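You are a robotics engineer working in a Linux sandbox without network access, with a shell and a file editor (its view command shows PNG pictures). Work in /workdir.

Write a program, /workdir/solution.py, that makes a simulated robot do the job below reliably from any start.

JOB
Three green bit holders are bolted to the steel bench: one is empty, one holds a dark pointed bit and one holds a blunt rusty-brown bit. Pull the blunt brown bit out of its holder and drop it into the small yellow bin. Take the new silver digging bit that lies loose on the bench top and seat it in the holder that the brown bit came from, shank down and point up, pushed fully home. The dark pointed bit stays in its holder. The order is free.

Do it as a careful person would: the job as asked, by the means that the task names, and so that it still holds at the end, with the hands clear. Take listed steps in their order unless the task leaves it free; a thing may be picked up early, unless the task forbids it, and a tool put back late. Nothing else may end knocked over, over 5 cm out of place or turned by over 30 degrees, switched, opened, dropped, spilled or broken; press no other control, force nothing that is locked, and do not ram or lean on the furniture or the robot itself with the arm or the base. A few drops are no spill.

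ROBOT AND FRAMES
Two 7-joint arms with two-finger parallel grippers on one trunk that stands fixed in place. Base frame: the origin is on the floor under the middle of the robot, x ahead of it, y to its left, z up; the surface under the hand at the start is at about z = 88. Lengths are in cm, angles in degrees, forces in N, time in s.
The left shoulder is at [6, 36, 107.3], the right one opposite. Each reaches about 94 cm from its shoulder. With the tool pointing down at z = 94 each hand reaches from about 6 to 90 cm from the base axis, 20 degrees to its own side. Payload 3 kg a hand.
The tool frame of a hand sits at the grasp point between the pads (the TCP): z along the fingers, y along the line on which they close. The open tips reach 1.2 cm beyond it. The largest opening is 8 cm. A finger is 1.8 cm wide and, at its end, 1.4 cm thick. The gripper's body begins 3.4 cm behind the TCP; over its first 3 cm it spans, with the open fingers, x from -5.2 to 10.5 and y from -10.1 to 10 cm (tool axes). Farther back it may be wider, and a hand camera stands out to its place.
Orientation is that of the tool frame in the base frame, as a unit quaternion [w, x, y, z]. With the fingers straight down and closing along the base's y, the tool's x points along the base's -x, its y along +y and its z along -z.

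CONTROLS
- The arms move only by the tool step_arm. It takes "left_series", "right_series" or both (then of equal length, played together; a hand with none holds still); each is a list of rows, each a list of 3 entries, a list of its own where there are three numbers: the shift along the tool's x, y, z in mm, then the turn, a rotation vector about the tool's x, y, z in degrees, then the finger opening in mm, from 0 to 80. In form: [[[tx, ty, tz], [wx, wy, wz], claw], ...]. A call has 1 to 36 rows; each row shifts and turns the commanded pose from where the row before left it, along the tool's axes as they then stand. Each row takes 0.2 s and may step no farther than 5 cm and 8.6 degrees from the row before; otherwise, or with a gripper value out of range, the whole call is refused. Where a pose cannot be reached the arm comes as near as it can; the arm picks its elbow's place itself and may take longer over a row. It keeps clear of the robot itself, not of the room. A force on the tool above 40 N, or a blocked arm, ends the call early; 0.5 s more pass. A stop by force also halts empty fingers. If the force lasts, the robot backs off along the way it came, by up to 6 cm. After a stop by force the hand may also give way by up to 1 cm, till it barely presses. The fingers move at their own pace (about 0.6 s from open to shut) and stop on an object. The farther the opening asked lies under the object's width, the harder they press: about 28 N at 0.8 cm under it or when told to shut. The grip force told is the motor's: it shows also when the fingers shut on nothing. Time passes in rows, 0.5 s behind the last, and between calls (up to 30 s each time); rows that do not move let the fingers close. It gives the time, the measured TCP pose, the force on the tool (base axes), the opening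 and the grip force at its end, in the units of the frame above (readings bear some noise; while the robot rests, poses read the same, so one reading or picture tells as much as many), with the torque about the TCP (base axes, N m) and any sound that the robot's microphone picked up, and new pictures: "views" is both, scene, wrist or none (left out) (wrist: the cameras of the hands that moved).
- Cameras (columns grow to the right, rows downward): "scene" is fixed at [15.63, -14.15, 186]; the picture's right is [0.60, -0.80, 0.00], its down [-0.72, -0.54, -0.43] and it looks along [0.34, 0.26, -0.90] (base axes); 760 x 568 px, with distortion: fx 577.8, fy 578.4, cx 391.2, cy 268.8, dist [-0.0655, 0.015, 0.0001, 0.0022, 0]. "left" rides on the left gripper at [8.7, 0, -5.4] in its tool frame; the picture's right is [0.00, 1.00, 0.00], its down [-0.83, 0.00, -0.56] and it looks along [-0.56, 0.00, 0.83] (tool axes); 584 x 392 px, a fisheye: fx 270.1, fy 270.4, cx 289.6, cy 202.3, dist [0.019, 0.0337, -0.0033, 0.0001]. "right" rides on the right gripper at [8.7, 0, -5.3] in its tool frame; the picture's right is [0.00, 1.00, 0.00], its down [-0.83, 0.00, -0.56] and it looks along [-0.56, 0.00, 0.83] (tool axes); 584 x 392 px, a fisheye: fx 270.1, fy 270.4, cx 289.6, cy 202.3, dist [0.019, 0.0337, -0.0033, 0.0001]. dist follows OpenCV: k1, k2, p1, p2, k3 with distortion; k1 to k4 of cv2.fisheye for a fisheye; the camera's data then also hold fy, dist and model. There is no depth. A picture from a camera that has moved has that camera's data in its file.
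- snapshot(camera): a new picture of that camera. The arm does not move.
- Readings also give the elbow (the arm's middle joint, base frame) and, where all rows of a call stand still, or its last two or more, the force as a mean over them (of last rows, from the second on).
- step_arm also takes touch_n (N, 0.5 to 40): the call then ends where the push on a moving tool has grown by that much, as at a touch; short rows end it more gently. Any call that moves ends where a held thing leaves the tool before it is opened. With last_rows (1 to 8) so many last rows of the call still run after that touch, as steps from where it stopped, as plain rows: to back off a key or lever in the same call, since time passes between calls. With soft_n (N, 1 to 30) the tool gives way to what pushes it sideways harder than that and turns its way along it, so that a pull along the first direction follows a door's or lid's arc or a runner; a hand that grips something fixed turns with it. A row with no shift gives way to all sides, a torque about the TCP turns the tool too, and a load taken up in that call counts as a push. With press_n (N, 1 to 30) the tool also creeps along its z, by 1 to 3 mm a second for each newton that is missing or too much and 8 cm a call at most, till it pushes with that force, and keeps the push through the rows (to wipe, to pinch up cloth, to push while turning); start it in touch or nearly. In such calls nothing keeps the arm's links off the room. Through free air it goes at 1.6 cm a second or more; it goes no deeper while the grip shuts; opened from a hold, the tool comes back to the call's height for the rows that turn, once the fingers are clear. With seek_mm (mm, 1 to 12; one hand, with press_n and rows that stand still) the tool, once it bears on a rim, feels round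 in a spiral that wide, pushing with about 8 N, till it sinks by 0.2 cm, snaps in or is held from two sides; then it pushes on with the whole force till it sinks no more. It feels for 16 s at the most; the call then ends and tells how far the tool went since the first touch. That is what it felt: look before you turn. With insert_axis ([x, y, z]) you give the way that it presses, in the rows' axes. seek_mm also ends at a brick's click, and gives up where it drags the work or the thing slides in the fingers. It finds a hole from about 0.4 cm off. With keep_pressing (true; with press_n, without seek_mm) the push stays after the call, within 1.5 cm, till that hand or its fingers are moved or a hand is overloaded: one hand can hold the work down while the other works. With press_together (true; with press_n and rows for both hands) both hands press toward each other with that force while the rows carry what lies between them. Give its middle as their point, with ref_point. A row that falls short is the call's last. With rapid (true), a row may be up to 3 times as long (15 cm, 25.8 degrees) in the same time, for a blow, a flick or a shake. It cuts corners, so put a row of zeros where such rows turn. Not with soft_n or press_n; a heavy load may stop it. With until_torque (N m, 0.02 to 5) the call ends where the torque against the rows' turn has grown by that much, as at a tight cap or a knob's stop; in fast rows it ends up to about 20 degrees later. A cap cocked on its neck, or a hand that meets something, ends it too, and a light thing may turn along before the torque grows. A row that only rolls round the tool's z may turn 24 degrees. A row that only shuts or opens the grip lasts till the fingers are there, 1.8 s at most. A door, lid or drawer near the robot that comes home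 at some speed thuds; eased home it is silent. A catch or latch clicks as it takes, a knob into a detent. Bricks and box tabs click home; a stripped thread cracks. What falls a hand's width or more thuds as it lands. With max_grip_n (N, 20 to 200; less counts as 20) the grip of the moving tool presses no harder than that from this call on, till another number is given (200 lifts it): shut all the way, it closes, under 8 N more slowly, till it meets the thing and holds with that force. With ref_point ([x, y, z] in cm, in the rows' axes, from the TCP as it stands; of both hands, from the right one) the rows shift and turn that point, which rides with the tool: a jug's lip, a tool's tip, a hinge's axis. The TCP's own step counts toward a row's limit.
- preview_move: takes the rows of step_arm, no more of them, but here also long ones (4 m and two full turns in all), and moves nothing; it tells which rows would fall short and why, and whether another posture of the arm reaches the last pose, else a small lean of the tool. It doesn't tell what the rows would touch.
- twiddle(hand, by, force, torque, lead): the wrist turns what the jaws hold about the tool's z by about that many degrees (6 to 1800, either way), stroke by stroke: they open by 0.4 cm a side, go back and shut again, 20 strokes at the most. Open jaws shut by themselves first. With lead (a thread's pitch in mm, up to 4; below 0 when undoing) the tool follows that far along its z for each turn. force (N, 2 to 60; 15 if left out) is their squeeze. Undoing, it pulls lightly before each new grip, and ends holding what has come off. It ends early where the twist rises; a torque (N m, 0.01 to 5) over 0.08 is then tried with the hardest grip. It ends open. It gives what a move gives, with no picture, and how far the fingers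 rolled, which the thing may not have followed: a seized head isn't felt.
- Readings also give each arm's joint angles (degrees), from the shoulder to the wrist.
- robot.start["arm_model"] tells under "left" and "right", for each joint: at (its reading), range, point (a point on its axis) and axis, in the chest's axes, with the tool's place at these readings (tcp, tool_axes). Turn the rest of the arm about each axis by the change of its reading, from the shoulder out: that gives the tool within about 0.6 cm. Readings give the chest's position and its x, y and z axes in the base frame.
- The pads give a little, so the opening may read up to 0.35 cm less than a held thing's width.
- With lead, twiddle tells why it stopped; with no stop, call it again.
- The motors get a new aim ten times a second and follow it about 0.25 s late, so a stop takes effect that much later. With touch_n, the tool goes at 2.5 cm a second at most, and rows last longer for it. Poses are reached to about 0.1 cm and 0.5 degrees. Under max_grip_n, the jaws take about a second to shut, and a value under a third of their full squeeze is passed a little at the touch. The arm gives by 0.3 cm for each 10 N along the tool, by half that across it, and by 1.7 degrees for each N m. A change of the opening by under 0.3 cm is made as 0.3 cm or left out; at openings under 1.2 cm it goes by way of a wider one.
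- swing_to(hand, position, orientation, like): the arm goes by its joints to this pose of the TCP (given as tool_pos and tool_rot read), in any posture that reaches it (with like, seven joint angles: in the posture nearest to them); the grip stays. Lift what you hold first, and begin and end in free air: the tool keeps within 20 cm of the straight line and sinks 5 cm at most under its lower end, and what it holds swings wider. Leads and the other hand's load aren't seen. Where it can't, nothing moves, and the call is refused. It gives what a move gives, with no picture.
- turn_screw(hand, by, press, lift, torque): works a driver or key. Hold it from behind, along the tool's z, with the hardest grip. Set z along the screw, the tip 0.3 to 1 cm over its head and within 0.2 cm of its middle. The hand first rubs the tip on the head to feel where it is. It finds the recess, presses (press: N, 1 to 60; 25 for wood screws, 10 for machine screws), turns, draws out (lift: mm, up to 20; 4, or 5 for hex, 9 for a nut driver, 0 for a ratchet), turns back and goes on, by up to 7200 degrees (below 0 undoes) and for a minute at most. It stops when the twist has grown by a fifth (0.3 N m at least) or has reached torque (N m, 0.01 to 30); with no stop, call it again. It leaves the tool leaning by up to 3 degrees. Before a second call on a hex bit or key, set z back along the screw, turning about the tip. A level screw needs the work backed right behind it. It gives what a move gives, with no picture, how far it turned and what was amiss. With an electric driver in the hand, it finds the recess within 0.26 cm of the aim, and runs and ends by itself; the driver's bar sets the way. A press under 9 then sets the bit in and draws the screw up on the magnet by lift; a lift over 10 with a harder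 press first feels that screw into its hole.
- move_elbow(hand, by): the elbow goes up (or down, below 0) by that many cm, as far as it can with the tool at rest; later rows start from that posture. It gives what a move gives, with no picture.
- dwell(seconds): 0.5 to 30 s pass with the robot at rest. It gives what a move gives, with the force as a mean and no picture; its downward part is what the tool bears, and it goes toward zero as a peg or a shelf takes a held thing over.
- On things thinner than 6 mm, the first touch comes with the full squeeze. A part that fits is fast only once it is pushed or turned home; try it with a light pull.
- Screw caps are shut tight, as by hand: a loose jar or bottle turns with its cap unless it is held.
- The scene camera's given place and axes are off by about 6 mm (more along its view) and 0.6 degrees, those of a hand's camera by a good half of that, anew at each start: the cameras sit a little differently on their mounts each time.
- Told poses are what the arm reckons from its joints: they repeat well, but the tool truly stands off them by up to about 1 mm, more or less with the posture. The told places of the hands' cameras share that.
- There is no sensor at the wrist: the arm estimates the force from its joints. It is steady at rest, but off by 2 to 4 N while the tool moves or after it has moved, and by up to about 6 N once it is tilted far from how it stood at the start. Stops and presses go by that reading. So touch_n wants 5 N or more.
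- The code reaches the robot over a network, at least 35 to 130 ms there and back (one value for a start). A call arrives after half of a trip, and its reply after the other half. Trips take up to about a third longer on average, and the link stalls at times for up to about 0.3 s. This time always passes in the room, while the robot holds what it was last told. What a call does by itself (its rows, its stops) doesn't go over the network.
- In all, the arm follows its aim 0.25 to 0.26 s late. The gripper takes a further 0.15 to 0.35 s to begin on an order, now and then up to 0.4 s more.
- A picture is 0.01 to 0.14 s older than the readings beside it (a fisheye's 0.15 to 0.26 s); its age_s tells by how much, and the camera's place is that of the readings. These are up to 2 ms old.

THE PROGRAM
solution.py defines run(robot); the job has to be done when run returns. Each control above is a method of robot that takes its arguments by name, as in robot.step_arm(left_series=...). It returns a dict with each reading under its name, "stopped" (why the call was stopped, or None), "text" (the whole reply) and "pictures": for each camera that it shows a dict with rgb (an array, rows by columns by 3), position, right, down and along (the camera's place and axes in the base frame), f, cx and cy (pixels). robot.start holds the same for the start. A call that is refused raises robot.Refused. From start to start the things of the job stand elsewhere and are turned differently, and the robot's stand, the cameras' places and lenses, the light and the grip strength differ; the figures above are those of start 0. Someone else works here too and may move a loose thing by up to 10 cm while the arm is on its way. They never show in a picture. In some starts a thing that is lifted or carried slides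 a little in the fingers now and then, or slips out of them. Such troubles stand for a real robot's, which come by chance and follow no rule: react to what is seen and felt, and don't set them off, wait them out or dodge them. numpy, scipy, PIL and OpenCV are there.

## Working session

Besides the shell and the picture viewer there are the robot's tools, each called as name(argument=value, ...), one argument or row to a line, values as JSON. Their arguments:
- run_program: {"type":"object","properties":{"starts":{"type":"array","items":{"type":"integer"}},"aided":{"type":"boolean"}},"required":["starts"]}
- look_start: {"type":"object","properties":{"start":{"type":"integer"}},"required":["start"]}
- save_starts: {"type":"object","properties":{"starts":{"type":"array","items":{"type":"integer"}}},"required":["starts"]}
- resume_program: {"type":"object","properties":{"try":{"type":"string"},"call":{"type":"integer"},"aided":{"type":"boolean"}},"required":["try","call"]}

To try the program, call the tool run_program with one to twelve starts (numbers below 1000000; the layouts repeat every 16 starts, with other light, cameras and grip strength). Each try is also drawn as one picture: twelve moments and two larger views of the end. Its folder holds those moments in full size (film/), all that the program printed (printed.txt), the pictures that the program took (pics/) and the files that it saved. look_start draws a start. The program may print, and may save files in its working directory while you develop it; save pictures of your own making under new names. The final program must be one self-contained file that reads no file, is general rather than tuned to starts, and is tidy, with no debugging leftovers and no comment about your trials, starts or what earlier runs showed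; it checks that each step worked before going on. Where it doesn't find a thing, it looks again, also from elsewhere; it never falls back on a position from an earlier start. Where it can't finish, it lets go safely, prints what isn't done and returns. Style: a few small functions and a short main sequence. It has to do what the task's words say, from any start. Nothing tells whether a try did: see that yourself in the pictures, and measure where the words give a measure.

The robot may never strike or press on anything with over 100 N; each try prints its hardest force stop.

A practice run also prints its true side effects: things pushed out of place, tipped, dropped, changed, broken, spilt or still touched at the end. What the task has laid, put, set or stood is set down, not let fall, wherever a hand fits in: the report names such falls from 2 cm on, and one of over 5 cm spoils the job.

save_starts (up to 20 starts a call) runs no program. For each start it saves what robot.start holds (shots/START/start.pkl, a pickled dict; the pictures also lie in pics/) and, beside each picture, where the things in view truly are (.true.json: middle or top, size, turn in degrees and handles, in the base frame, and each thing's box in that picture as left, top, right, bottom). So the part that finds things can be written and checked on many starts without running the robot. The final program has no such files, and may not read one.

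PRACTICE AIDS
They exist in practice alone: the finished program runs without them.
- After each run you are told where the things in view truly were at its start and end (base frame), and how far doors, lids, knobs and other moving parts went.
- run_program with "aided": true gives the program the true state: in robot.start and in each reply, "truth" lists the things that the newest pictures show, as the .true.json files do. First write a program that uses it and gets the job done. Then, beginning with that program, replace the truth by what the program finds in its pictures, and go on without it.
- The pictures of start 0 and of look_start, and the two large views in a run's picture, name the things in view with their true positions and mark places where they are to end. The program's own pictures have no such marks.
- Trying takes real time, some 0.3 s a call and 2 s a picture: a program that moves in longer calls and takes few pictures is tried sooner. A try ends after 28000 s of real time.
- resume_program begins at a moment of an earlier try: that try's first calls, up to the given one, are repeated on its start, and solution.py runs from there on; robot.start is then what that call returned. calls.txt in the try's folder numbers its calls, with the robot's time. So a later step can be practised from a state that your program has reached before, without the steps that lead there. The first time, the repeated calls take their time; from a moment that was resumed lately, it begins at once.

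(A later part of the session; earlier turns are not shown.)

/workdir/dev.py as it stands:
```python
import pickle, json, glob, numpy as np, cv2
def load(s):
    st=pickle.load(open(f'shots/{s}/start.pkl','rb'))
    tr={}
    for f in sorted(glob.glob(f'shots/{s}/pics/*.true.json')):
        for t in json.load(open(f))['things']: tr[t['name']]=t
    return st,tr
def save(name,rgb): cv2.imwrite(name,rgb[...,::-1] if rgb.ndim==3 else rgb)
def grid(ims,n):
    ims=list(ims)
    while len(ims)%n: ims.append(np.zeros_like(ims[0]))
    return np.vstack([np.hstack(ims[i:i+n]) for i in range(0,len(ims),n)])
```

View /workdir/v/scenes0.png

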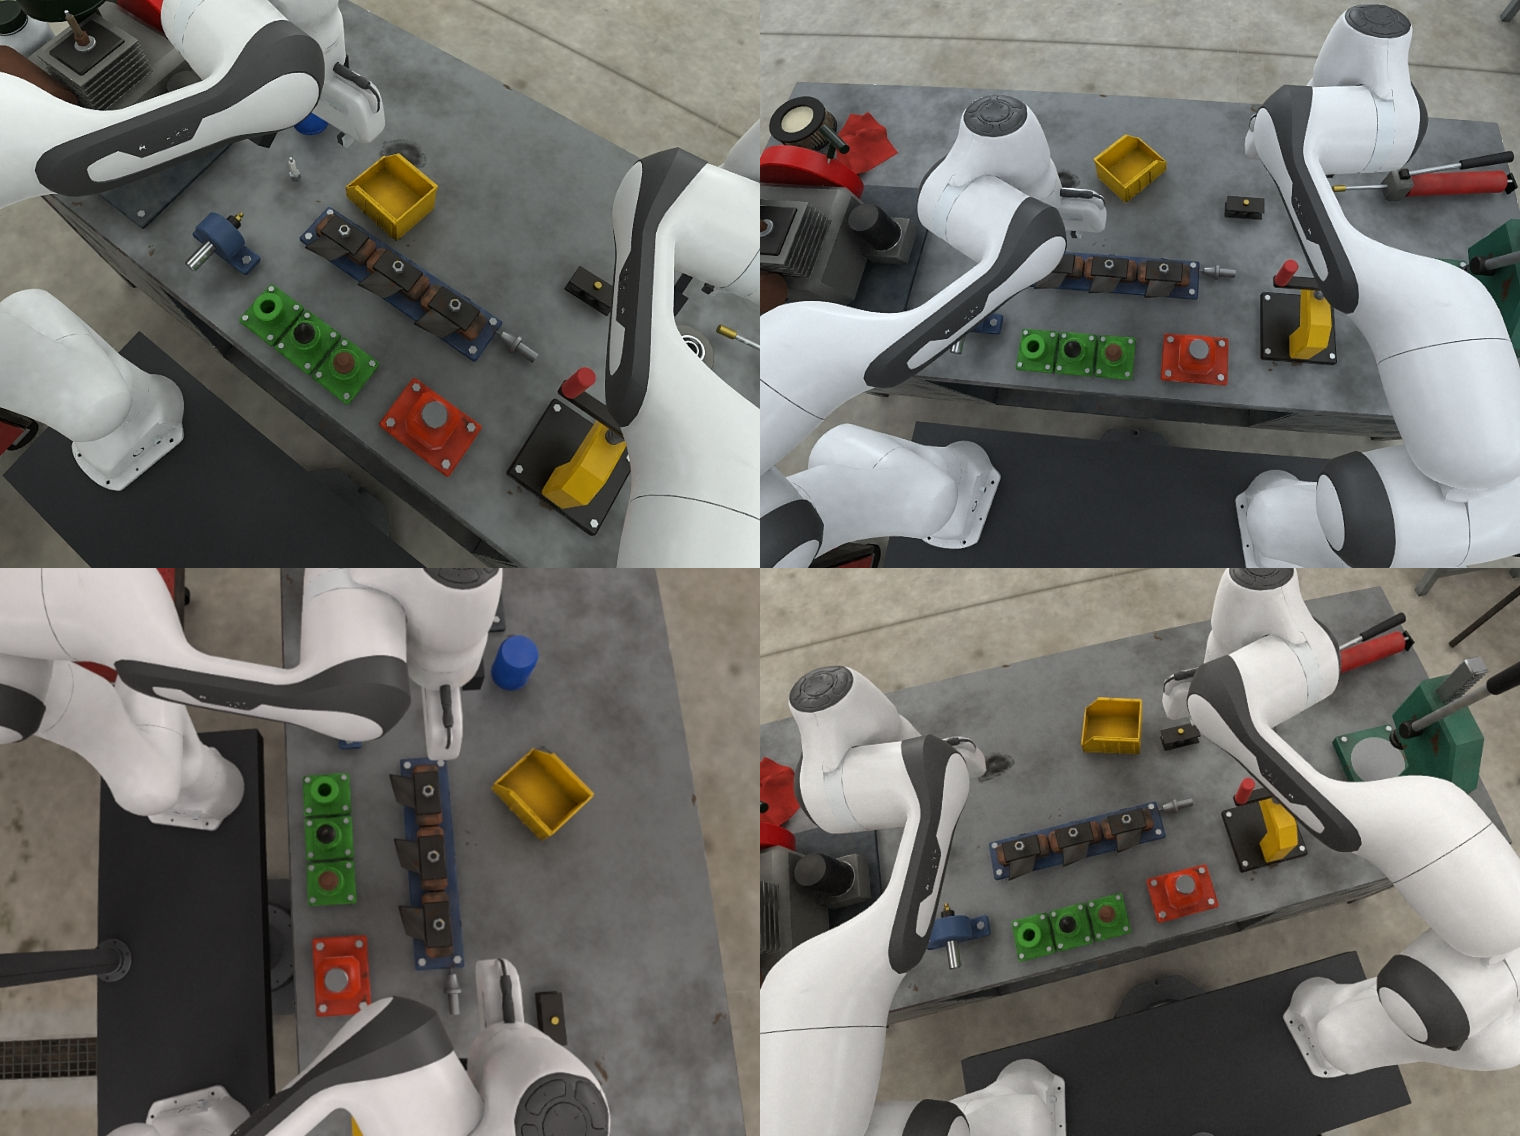

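View /workdir/v/scenes1.png

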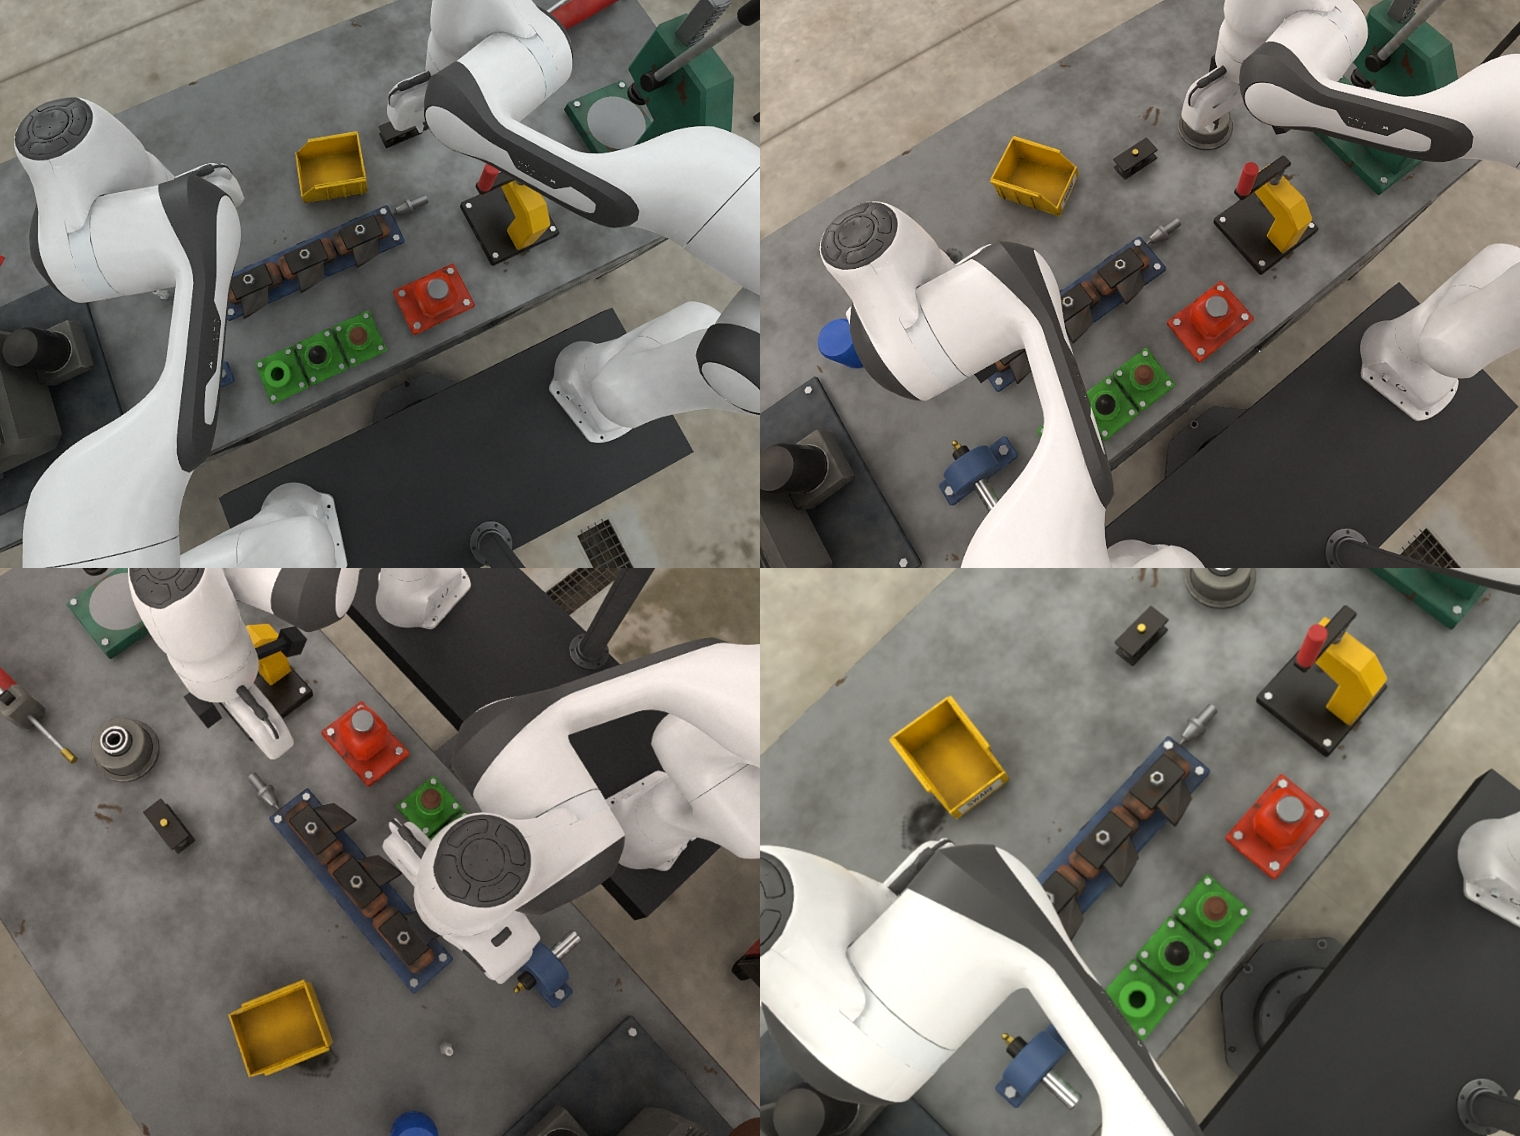

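View /workdir/v/scenes2.png

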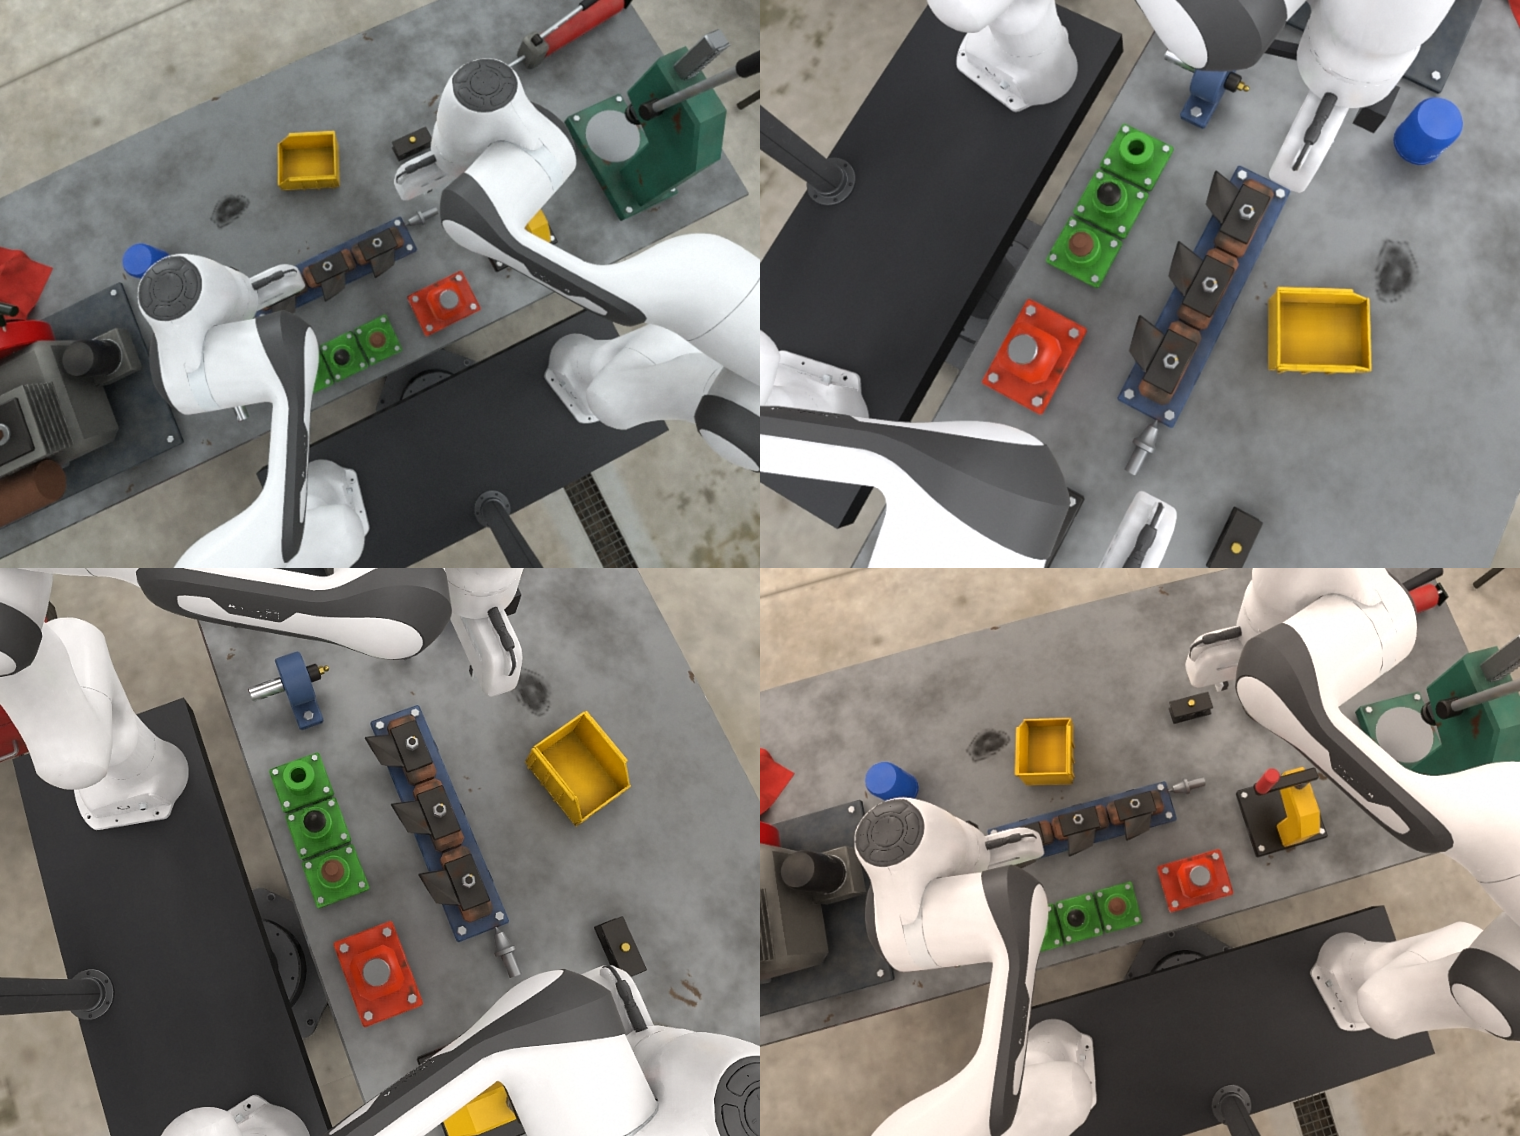

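View /workdir/v/scenes3.png

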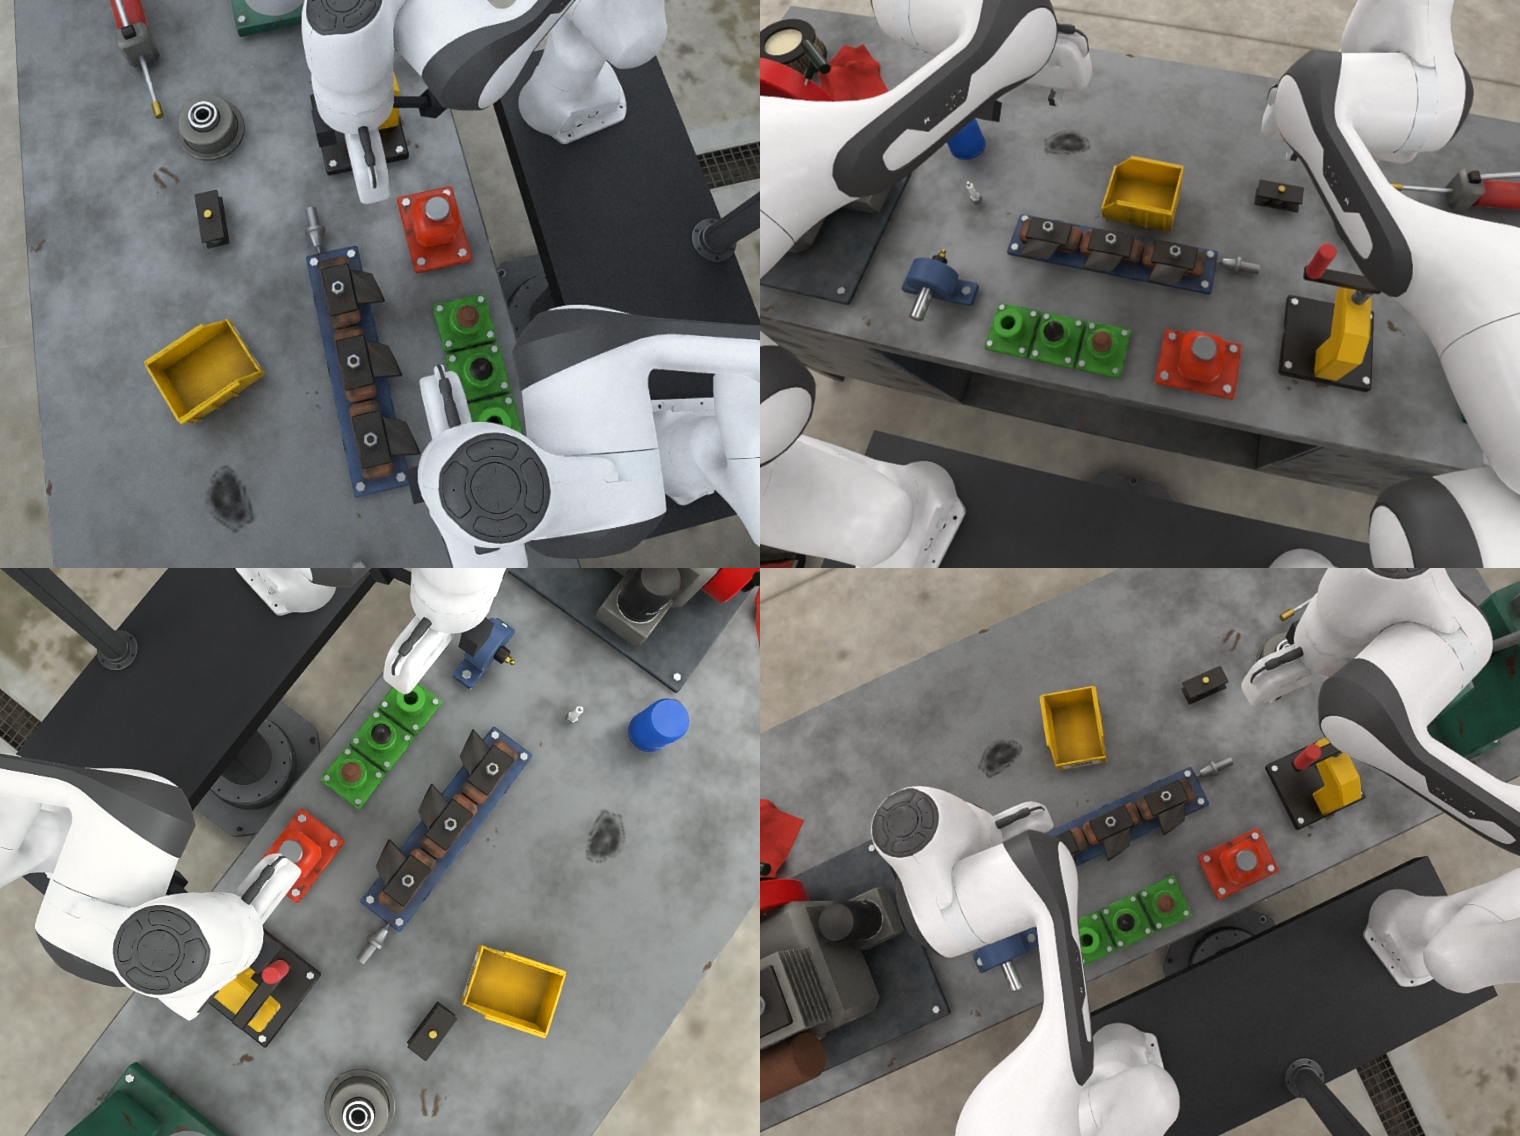

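```bash
cd /workdir; cat > base.py <<'E'
import pickle
import numpy as np, cv2
from scipy.spatial.transform import Rotation as Rot
DOWN=np.diag([-1.,1,-1])
def rot(axis,deg): return Rot.from_rotvec(np.radians(deg)*np.asarray(axis,float)/np.linalg.norm(axis)).as_matrix()
X,Y,Z=np.eye(3)
class Rig:
    def __init__(s,robot):
        s.robot=robot; s.r=dict(robot.start); s.claw={h:(80 if s.r[h+'_grip_force']<5 else 0) for h in('left','right')}; s.truth={}; s.pics=[]; s.note(robot.start)
    def note(s,r):
        s.r.update(r)
        t=r.get('truth') or []
        if isinstance(t,dict): t=t.get('things',[])
        for x in t: s.truth[x['name']]=x
        return r
    def pose(s,h):
        w,x,y,z=s.r[h+'_tool_rot']
        return np.array(s.r[h+'_tool_pos']),Rot.from_quat([x,y,z,w]).as_matrix()
    def rows(s,h,p,R,step=3.5,turn=7):
        p0,R0=s.pose(h)
        if R is None: R=R0
        w=Rot.from_matrix(R0.T@R).as_rotvec(); d=np.asarray(p,float)-p0
        n=int(max(1,np.ceil(np.linalg.norm(d)/step),np.ceil(np.degrees(np.linalg.norm(w))/turn)))
        return [[(10*(R0@Rot.from_rotvec(w*i/n).as_matrix()).T@d/n).tolist(),np.degrees(w/n).tolist(),s.claw[h]] for i in range(n)]
    def move(s,h,p,R=None,step=3.5,turn=7,**k):
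        rows=s.rows(h,p,R,step,turn)
        for i in range(0,len(rows),36):
            r=s.note(s.robot.step_arm(**{h+'_series':rows[i:i+36]},**k))
            if r['stopped']: break
        p1,R1=s.pose(h)
        print(h,'move',np.round(p,2),'err',np.round(p1-p,2),None if R is None else round(np.degrees(Rot.from_matrix(R1.T@R).magnitude()),2),'F',r[h+'_wrist_force'],'w',r[h+'_width'],r[h+'_grip_force'],'q',r[h+'_joint angles'],r['stopped'])
        return r
    def grip(s,h,mm,n=1,**k):
        s.claw[h]=mm
        r=s.note(s.robot.step_arm(**{h+'_series':[[[0,0,0],[0,0,0],mm]]*n},**k))
        print(h,'grip',mm,r[h+'_tool_pos'],'F',r[h+'_wrist_force'],'w',r[h+'_width'],r[h+'_grip_force'],r['stopped'])
        return r
    def look(s,c):
        r=s.note(s.robot.snapshot(camera=c)); p=dict(r['pictures'][c]); p['cam']=c
        p['left']=s.pose('left'); p['right_pose']=s.pose('right'); p['widths']=(s.r['left_width'],s.r['right_width']); p['truth']=dict(s.truth)
        s.pics.append(p); pickle.dump(s.pics,open('mypics.pkl','wb'))
        return p
CAM=np.array([8.7,0,-5.4]); ALONG=np.array([-.563,0,.8265])
def view(target,R,dist):
    return np.asarray(target,float)-R@(CAM+dist*ALONG),R
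E
cat base.py > solution.py; cat >> solution.py <<'E'
def run(robot):
    g=Rig(robot)
    print(type(robot.start.get('truth')))
    b=np.array(g.truth['new digging bit']['centre']); h=np.array(g.truth['blunt digging bit']['centre'])
    r=g.move('left',[45,30,125],DOWN); print(r['text'])
    g.move('right',*view(b,DOWN@rot(Y,34),35)); g.look('right')
    g.move('right',[62,-5,122],DOWN)
    R=rot(Z,90)@DOWN
    g.move('right',[62,-5,122],rot(Z,-0)@DOWN)
    g.move('right',[60,-30,128],DOWN)
    g.move('left',*view(h,DOWN@rot(Y,34),30)); g.look('left')
    g.move('left',*view(h,DOWN@rot(Y,34),17)); g.look('left')
    g.move('left',h+[0,0,8],DOWN); g.look('left')
    g.move('left',h+[0,0,2.5],DOWN); g.look('left');g.look('scene')
    g.move('left',h+[0,0,15],DOWN)
    R=rot(Z,-90)@DOWN
    g.move('left',b+[0,4,18],R); g.look('left')
    g.move('left',b+[0,0,8],R); g.look('left');g.look('scene')
    g.move('left',b+[0,5,12],R)
    g.move('left',b+[2,5,12],DOWN)
    g.move('left',b+[2,3,8],DOWN); g.look('left')
    g.move('left',*view(b+[0,2,0],DOWN@rot(Y,34),17)); g.look('left')
    g.move('left',[55,10,125],DOWN)
    g.move('right',[62,-15,122],DOWN)
    g.move('left',[62,15,115],rot(X,-90)@rot(Z,90)@DOWN); g.look('left'); g.look('scene')
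E
```

```text
(no output)
```

run_program(
  starts=[0],
  aided=true,
)

```text
start 0: the program ran to its end; ended at 36 s after 32 calls; force stops 0; side effects: none; picture: runs/002_start0/film.png
truly, at the start (base frame, cm): first bit holder middle [33.0, 7.0, 90.4], turned 90.0 degrees; blunt digging bit middle [33.0, 7.0, 92.4], turned 90.0 degrees; swarf bin middle [64.7, 21.2, 91.7], turned 171.0 degrees; new digging bit middle [54.0, -13.9, 89.6], turned -180.0 degrees; rivet press crank middle [45.0, -26.9, 110.3], turned to 0.0 degrees (shut 0.0, open 1130.0); rivet press ram middle [45.0, -32.0, 98.0], slid to 0.0 (shut 0.0, open 2.6); hub bearing middle [69.0, -38.0, 93.3], slid to 0.0 (shut 0.0, open 1.5); third tooth nut middle [52.0, 22.0, 94.0], turned to 45.0 degrees (shut -1080.0, open 60.0); joining pin middle [71.0, -20.0, 90.9], slid to 0.0 (shut 0.0, open 1.0); joining link middle [71.0, -20.0, 89.8], turned 90.0 degrees; second tooth nut middle [52.0, 10.0, 94.0], turned to 45.0 degrees (shut -1080.0, open 60.0); idler hub middle [69.0, -38.0, 90.2], turned 90.0 degrees; first tooth nut middle [52.0, -2.0, 94.0], turned to 45.0 degrees (shut -1080.0, open 60.0); part-worn digging bit middle [33.0, 15.5, 93.0], turned 90.0 degrees; new spark plug middle [58.0, 40.0, 90.8], turned 90.0 degrees; arbor press ram middle [52.0, -64.0, 114.2], slid to -0.0 (shut 0.0, open 7.0)
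truly, at the end (base frame, cm): first bit holder middle [33.0, 7.0, 90.4], turned 90.0 degrees; blunt digging bit middle [33.0, 7.0, 92.4], turned 90.0 degrees; swarf bin middle [64.7, 21.2, 91.7], turned 171.0 degrees; new digging bit middle [54.0, -13.9, 89.6], turned -180.0 degrees; rivet press crank middle [45.0, -26.9, 110.3], turned to 0.0 degrees (shut 0.0, open 1130.0); second tooth nut middle [52.0, 10.0, 94.0], turned to 45.0 degrees (shut -1080.0, open 60.0); third tooth nut middle [52.0, 22.0, 94.0], turned to 45.0 degrees (shut -1080.0, open 60.0); first tooth nut middle [52.0, -2.0, 94.0], turned to 45.0 degrees (shut -1080.0, open 60.0); joining pin middle [71.0, -20.0, 90.9], slid to 0.0 (shut 0.0, open 1.0); joining link middle [71.0, -20.0, 89.8], turned 90.0 degrees; rivet press ram middle [45.0, -32.0, 98.0], slid to 0.0 (shut 0.0, open 2.6); new spark plug middle [58.0, 40.0, 90.8], turned 90.0 degrees; part-worn digging bit middle [33.0, 15.5, 93.0], turned 90.0 degrees; hub bearing middle [69.0, -38.0, 93.3], slid to 0.0 (shut 0.0, open 1.5); headed boom pin middle [34.0, -10.0, 95.7], slid to 0.0 (shut 0.0, open 1.2); idler hub middle [69.0, -38.0, 90.2], turned 90.0 degrees
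truly, parts that move: rivet press crank turns from 0 (shut) to 1130 (open) degrees: 0 at the start, 0 to 0 on the way, 0 at the end; rivet press ram slides from 0 (shut) to 26 (open) mm: 0 at the start, 0 to 0 on the way, 0 at the end; hub bearing slides from 0 (shut) to 15 (open) mm: 0 at the start, 0 to 0 on the way, 0 at the end; third tooth nut turns from -1080 (shut) to 60 (open) degrees: 45 at the start, 45 to 45 on the way, 45 at the end; joining pin slides from 0 (shut) to 10 (open) mm: 0 at the start, 0 to 0 on the way, 0 at the end; second tooth nut turns from -1080 (shut) to 60 (open) degrees: 45 at the start, 45 to 45 on the way, 45 at the end; first tooth nut turns from -1080 (shut) to 60 (open) degrees: 45 at the start, 45 to 45 on the way, 45 at the end; arbor press ram slides from 0 (shut) to 70 (open) mm: -0 at the start, -0 to -0 on the way, -0 at the end
.0]]
right move [ 58.03 -13.9  115.26] err [-0.03  0.02  0.05] 0.16 F [-0.5, 0.0, -3.3] w 8.01 0.1 q [12.0, 25.3, 8.9, 70.3, 8.7, 116.4, 22.9] None
right move [ 62  -5 122] err [ 0.05 -0.01  0.  ] 0.34 F [-0.3, 0.2, -3.9] w 8.01 0.1 q [20.5, 16.4, 10.4, 75.1, -2.7, 89.0, 30.4] None
right move [ 62  -5 122] err [-0.01 -0.09  0.03] 0.43 F [-0.4, 0.1, -3.7] w 8.01 0.0 q [20.5, 15.8, 10.3, 76.1, -2.9, 88.1, 30.7] None
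right move [ 60 -30 128] err [-0.04  0.08  0.02] 0.11 F [0.1, 1.1, -1.0] w 8.01 0.0 q [6.4, -1.5, 0.0, 89.5, 0.1, 92.0, 6.3] None
left move [ 37.06   7.   113.06] err [ 0.05 -0.05  0.  ] 0.25 F [-1.8, -0.8, 1.7] w 8.01 0.1 q [15.4, -6.2, 17.5, 115.5, 19.7, 99.7, 30.6] None
left move [ 37.12   7.   100.06] err [ 0.01  0.08 -0.04] 0.33 F [-1.8, -1.6, 3.4] w 8.01 0.0 q [16.2, 0.9, 18.6, 127.3, 18.2, 81.4, 27.0] None
left move [ 33.    7.  100.4] err [ 0.02 -0.02  0.12] 0.43 F [-0.6, -2.4, 1.3] w 8.01 0.1 q [20.8, -23.9, 26.5, 151.5, 13.6, 50.5, 36.7] None
left move [33.   7.  94.9] err [-0.08  0.01 -0.07] 0.28 F [-1.5, 0.5, 0.8] w 8.01 0.0 q [19.6, -16.3, 28.9, 154.8, 12.2, 40.5, 38.2] None
left move [ 33.    7.  107.4] err [0.01 0.02 0.  ] 0.11 F [-0.8, -1.5, -0.1] w 8.01 0.1 q [20.9, -29.3, 24.1, 144.9, 13.0, 62.9, 36.2] None
left move [ 54.   -9.9 107.6] err [ 0.05 -0.02  0.07] 0.46 F [-4.5, -0.8, 0.6] w 8.01 0.0 q [23.4, 22.3, 24.5, 89.6, -9.8, 70.5, -40.7] None
left move [ 54.  -13.9  97.6] err [-0.03 -0.11 -0.03] 0.32 F [-1.2, -1.4, 1.1] w 8.01 0.1 q [27.5, 32.4, 23.1, 89.6, -14.2, 60.7, -35.7] None
left move [ 54.   -8.9 101.6] err [-0.04  0.04  0.01] 0.64 F [-2.6, -2.3, 2.0] w 8.01 0.0 q [22.0, 23.1, 24.2, 97.6, -10.2, 61.3, -40.2] None
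left move [ 56.   -8.9 101.6] err [0.02 0.   0.02] 0.26 F [-1.5, -1.0, 0.4] w 8.01 0.0 q [32.8, 24.7, 10.9, 93.1, -5.3, 62.7, 45.1] None
left move [ 56.  -10.9  97.6] err [-0.04  0.    0.  ] 0.26 F [-2.1, -0.7, 1.8] w 8.01 0.1 q [34.3, 29.6, 10.8, 91.6, -6.3, 59.6, 46.8] None
left move [ 58.12 -11.9   97.26] err [-0.11  0.12  0.03] 1.96 F [-3.2, -2.5, 3.5] w 8.01 0.2 q [31.8, 65.9, 15.6, 28.9, 6.7, 110.6, 42.3] None
left move [ 55  10 125] err [ 0.    0.06 -0.04] 0.11 F [-1.0, -1.7, 0.8] w 8.01 0.1 q [17.7, -0.7, 10.1, 93.0, 0.1, 87.6, 27.8] None
right move [ 62 -15 122] err [-0.06  0.    0.01] 0.26 F [-0.2, -0.7, -1.5] w 8.01 0.1 q [14.0, 7.1, 7.2, 87.6, -1.0, 85.4, 21.3] None
left move [ 62  15 115] err [ 0.1   0.08 -0.05] 0.28 F [-6.3, -5.2, -2.1] w 8.01 0.0 q [0.0, 9.8, 0.3, 117.6, 90.4, 89.7, 52.8] None
```

```bash
cd /workdir; ls runs/002_start0 runs/002_start0/pics; head -30 runs/002_start0/printed.txt; python -c "
from dev import *
P=pickle.load(open('runs/002_start0/mypics.pkl','rb'))
save('v/a.png',grid([p['rgb'] for p in P if p['cam']!='scene'][:9],3))
"
```

```text
runs/002_start0:
calls.txt
film
film.png
mypics.pkl
pics
printed.txt
solution.py

runs/002_start0/pics:
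000_left.json
000_left.png
000_right.json
000_right.png
000_scene.json
000_scene.png
003_right.json
003_right.png
009_left.json
009_left.png
012_left.json
012_left.png
014_left.json
014_left.png
016_left.json
016_left.png
017_scene.json
017_scene.png
020_left.json
020_left.png
023_left.json
023_left.png
024_scene.json
024_scene.png
029_left.json
029_left.png
031_left.json
031_left.png
036_left.json
036_left.png
037_scene.json
037_scene.png
<class 'list'>
left move [ 45  30 125] err [ 0.03 -0.01  0.02] 0.16 F [-1.2, -2.7, 2.5] w 8.01 0.0 q [5.5, -28.9, 2.3, 121.1, 1.3, 87.8, 7.6] None
clock: 1.2
left_tool_pos: [45.03, 29.99, 125.02]
left_tool_rot: [0.0, -0.001, 1.0, -0.001]
left_wrist_force: [-1.2, -2.7, 2.5]
left_ft_torque: [0.32, -0.14, 0.16]
left_width: 8.01
left_grip_force: 0.0
left_joint angles: [5.5, -28.9, 2.3, 121.1, 1.3, 87.8, 7.6]
left_elbow: [-2.12, 36.39, 138.89]
right_tool_pos: [62.94, -25.22, 120.93]
right_tool_rot: [0.0, -0.001, 1.0, 0.0]
right_wrist_force: [1.1, 0.2, -0.9]
right_ft_torque: [0.01, 0.12, -0.02]
right_width: 8.01
right_grip_force: 0.0
right_joint angles: [6.7, 3.2, 4.2, 94.2, -0.2, 82.6, 10.8]
right_elbow: [15.79, -34.19, 138.39]
left joints allow a turn about the tool's z of: [290.0, -180.0]
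chest position: [0.03, -0.01, 107.32]
chest axes: [[1.0, 0.0, -0.0002], [0.0, 1.0, 0.0001], [0.0002, -0.0001, 1.0]]
right move [ 58.03 -13.9  115.26] err [-0.03  0.02  0.05] 0.16 F [-0.5, 0.0, -3.3] w 8.01 0.1 q [12.0, 25.3, 8.9, 70.3, 8.7, 116.4, 22.9] None
right move [ 62  -5 122] err [ 0.05 -0.01  0.  ] 0.34 F [-0.3, 0.2, -3.9] w 8.01 0.1 q [20.5, 16.4, 10.4, 75.1, -2.7, 89.0, 30.4] None
right move [ 62  -5 122] err [-0.01 -0.09  0.03] 0.43 F [-0.4, 0.1, -3.7] w 8.01 0.0 q [20.5, 15.8, 10.3, 76.1, -2.9, 88.1, 30.7] None
right move [ 60 -30 128] err [-0.04  0.08  0.02] 0.11 F [0.1, 1.1, -1.0] w 8.01 0.0 q [6.4, -1.5, 0.0, 89.5, 0.1, 92.0, 6.3] None
left move [ 37.06   7.   113.06] err [ 0.05 -0.05  0.  ] 0.25 F [-1.8, -0.8, 1.7] w 8.01 0.1 q [15.4, -6.2, 17.5, 115.5, 19.7, 99.7, 30.6] None
left move [ 37.12   7.   100.06] err [ 0.01  0.08 -0.04] 0.33 F [-1.8, -1.6, 3.4] w 8.01 0.0 q [16.2, 0.9, 18.6, 127.3, 18.2, 81.4, 27.0] None
left move [ 33.    7.  100.4] err [ 0.02 -0.02  0.12] 0.43 F [-0.6, -2.4, 1.3] w 8.01 0.1 q [20.8, -23.9, 26.5, 151.5, 13.6, 50.5, 36.7] None
left move [33.   7.  94.9] err [-0.08  0.01 -0.07] 0.28 F [-1.5, 0.5, 0.8] w 8.01 0.0 q [19.6, -16.3, 28.9, 154.8, 12.2, 40.5, 38.2] None
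```

View /workdir/v/a.png

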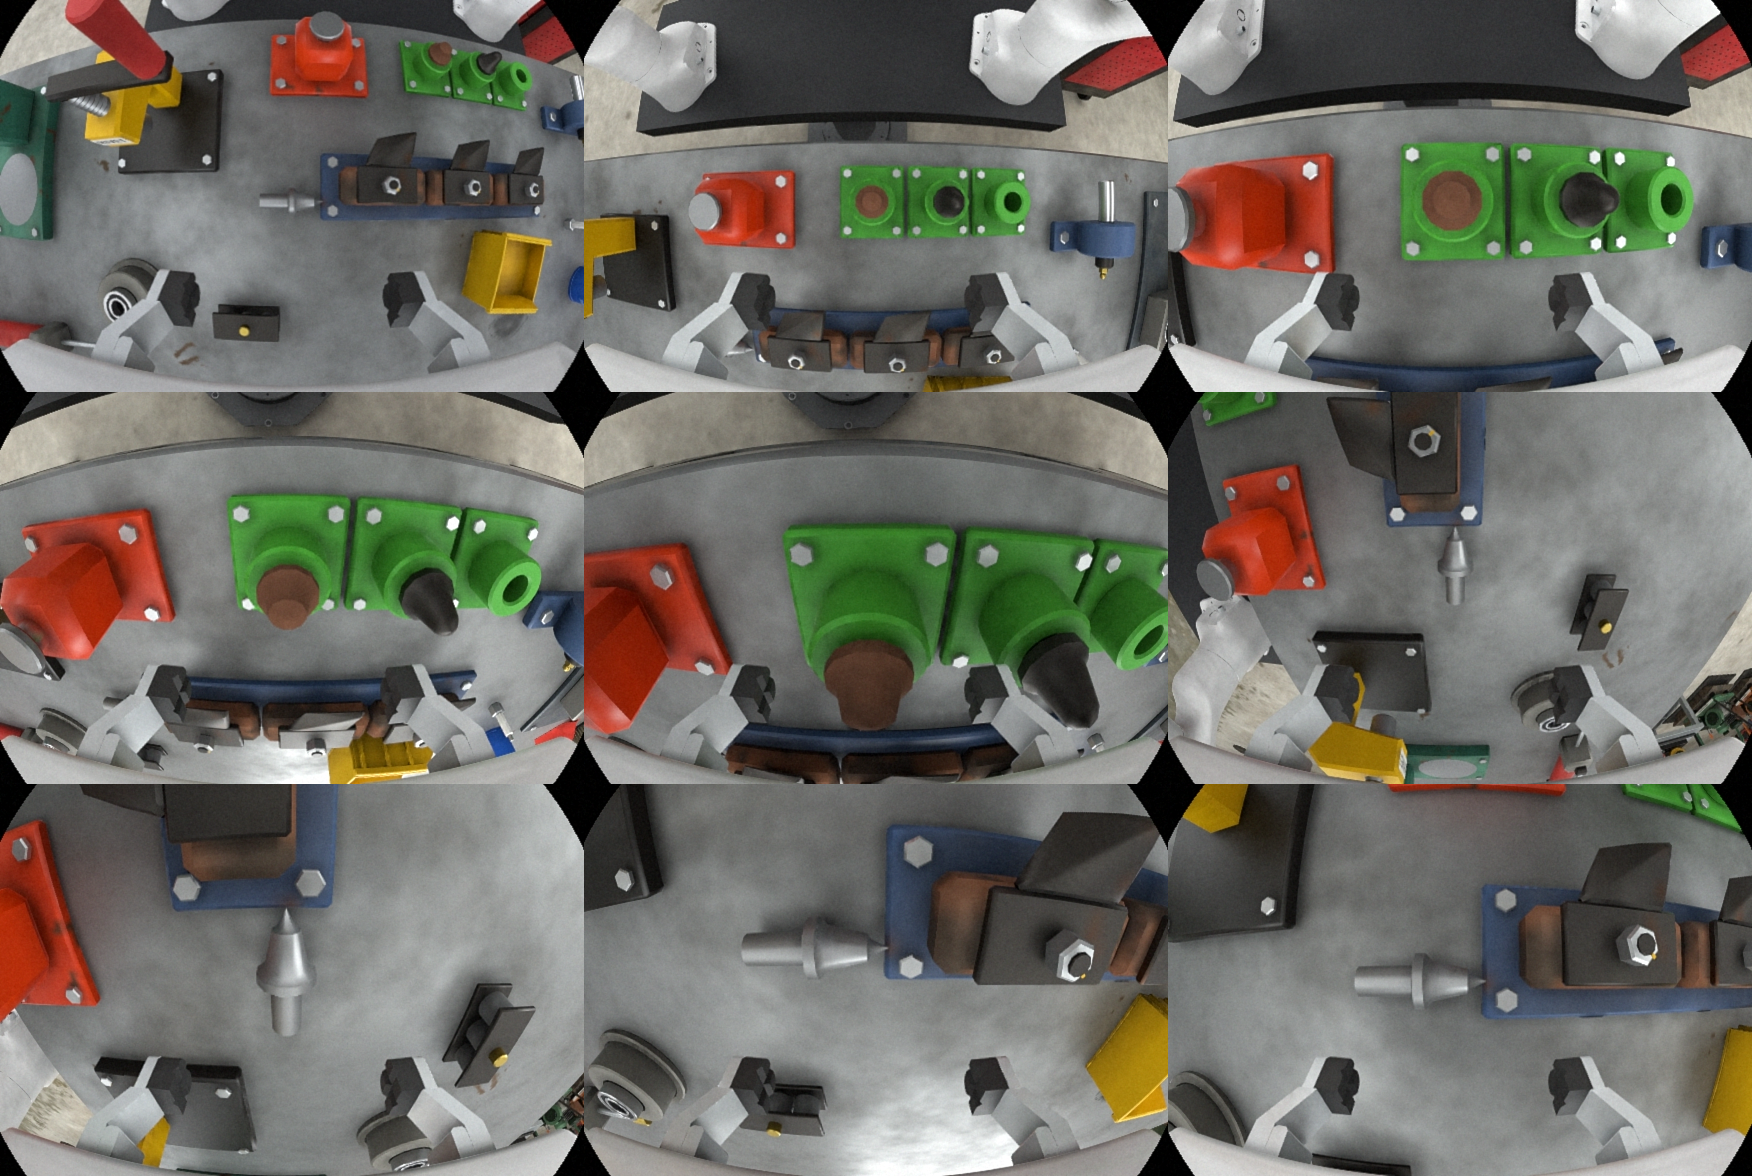

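View /workdir/runs/002_start0/film.png

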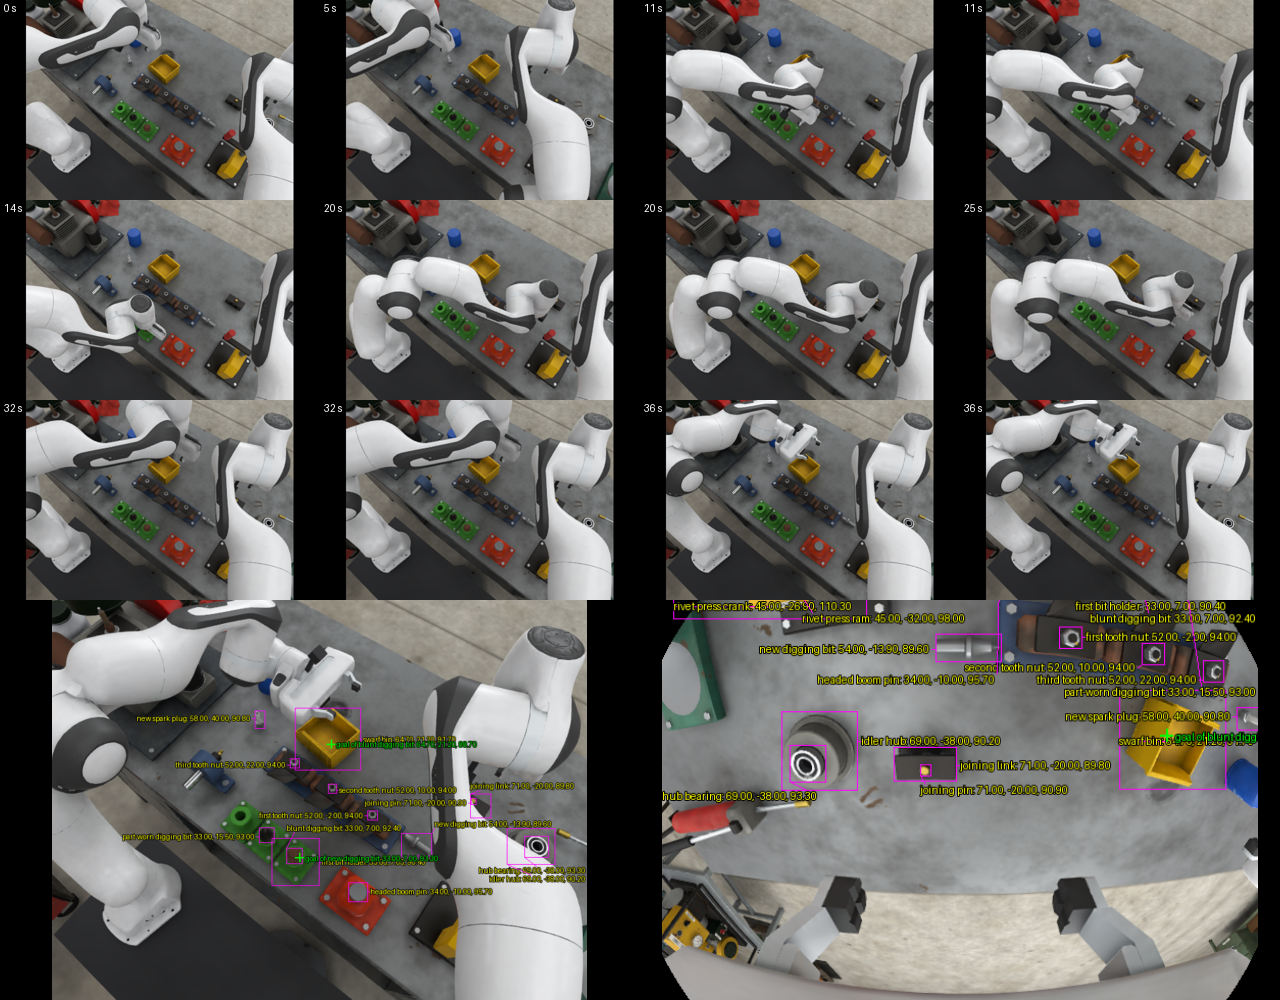

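```bash
cd /workdir; cat >> dev.py <<'E'
def project(pic,P):
    d=np.asarray(P,float)-pic['position']
    x,y,z=d@pic['right'],d@pic['down'],d@pic['along']
    k=pic['dist']
    if pic['model']=='fisheye':
        r=np.hypot(x,y)+1e-9; t=np.arctan2(r,z); t2=t*t
        s=t*(1+t2*(k[0]+t2*(k[1]+t2*(k[2]+t2*k[3]))))/r; u,v=x*s,y*s
    else:
        x,y=x/z,y/z; r2=x*x+y*y; s=1+r2*(k[0]+r2*(k[1]+r2*k[4]))
        u=x*s+2*k[2]*x*y+k[3]*(r2+2*x*x); v=y*s+k[2]*(r2+2*y*y)+2*k[3]*x*y
    return np.stack([pic['f']*u+pic['cx'],pic['fy']*v+pic['cy']],-1)
def plane(pic,c,a,b,ha,hb,res):
    u=np.arange(-ha*res,ha*res+1)/res; v=np.arange(-hb*res,hb*res+1)/res
    P=np.asarray(c,float)+u[None,:,None]*np.asarray(a)+v[:,None,None]*np.asarray(b)
    uv=project(pic,P).astype(np.float32)
    return cv2.remap(pic['rgb'],uv[...,0],uv[...,1],cv2.INTER_CUBIC)
def ticks(im,res):
    im=im.copy()
    for i in range(0,im.shape[0],res):
        for j in range(0,im.shape[1],res): cv2.circle(im,(j,i),1,(255,0,0),-1)
    cv2.circle(im,(im.shape[1]//2,im.shape[0]//2),3,(255,255,0),-1)
    return im
E
python -c "
from dev import *
P=pickle.load(open('runs/002_start0/mypics.pkl','rb'))
H=[p for p in P if p['cam']!='scene']
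ims=[ticks(plane(H[i],[54,-13.9,89.6],[0,1,0],[1,0,0],5,3,60),60) for i in (8,6)]
ims+=[ticks(plane(H[4],[33,7,94],[0,1,0],[0,0,-1],5,3,60),60),ticks(plane(H[2],[33,7,93.2],[0,1,0],[1,0,0],5,3,60),60)]
ims+=[ticks(plane(H[1],[33,24,92.7],[0,1,0],[1,0,0],5,3,60),60),cv2.resize(H[9]['rgb'][200:392,130:450],(601,361),interpolation=cv2.INTER_CUBIC)]
save('v/a.png',grid(ims,2))
S=[p for p in P if p['cam']=='scene']
save('v/b.png',cv2.resize(S[-1]['rgb'][20:220,260:480],None,fx=3,fy=3,interpolation=cv2.INTER_CUBIC))
"
```

```text
(no output)
```

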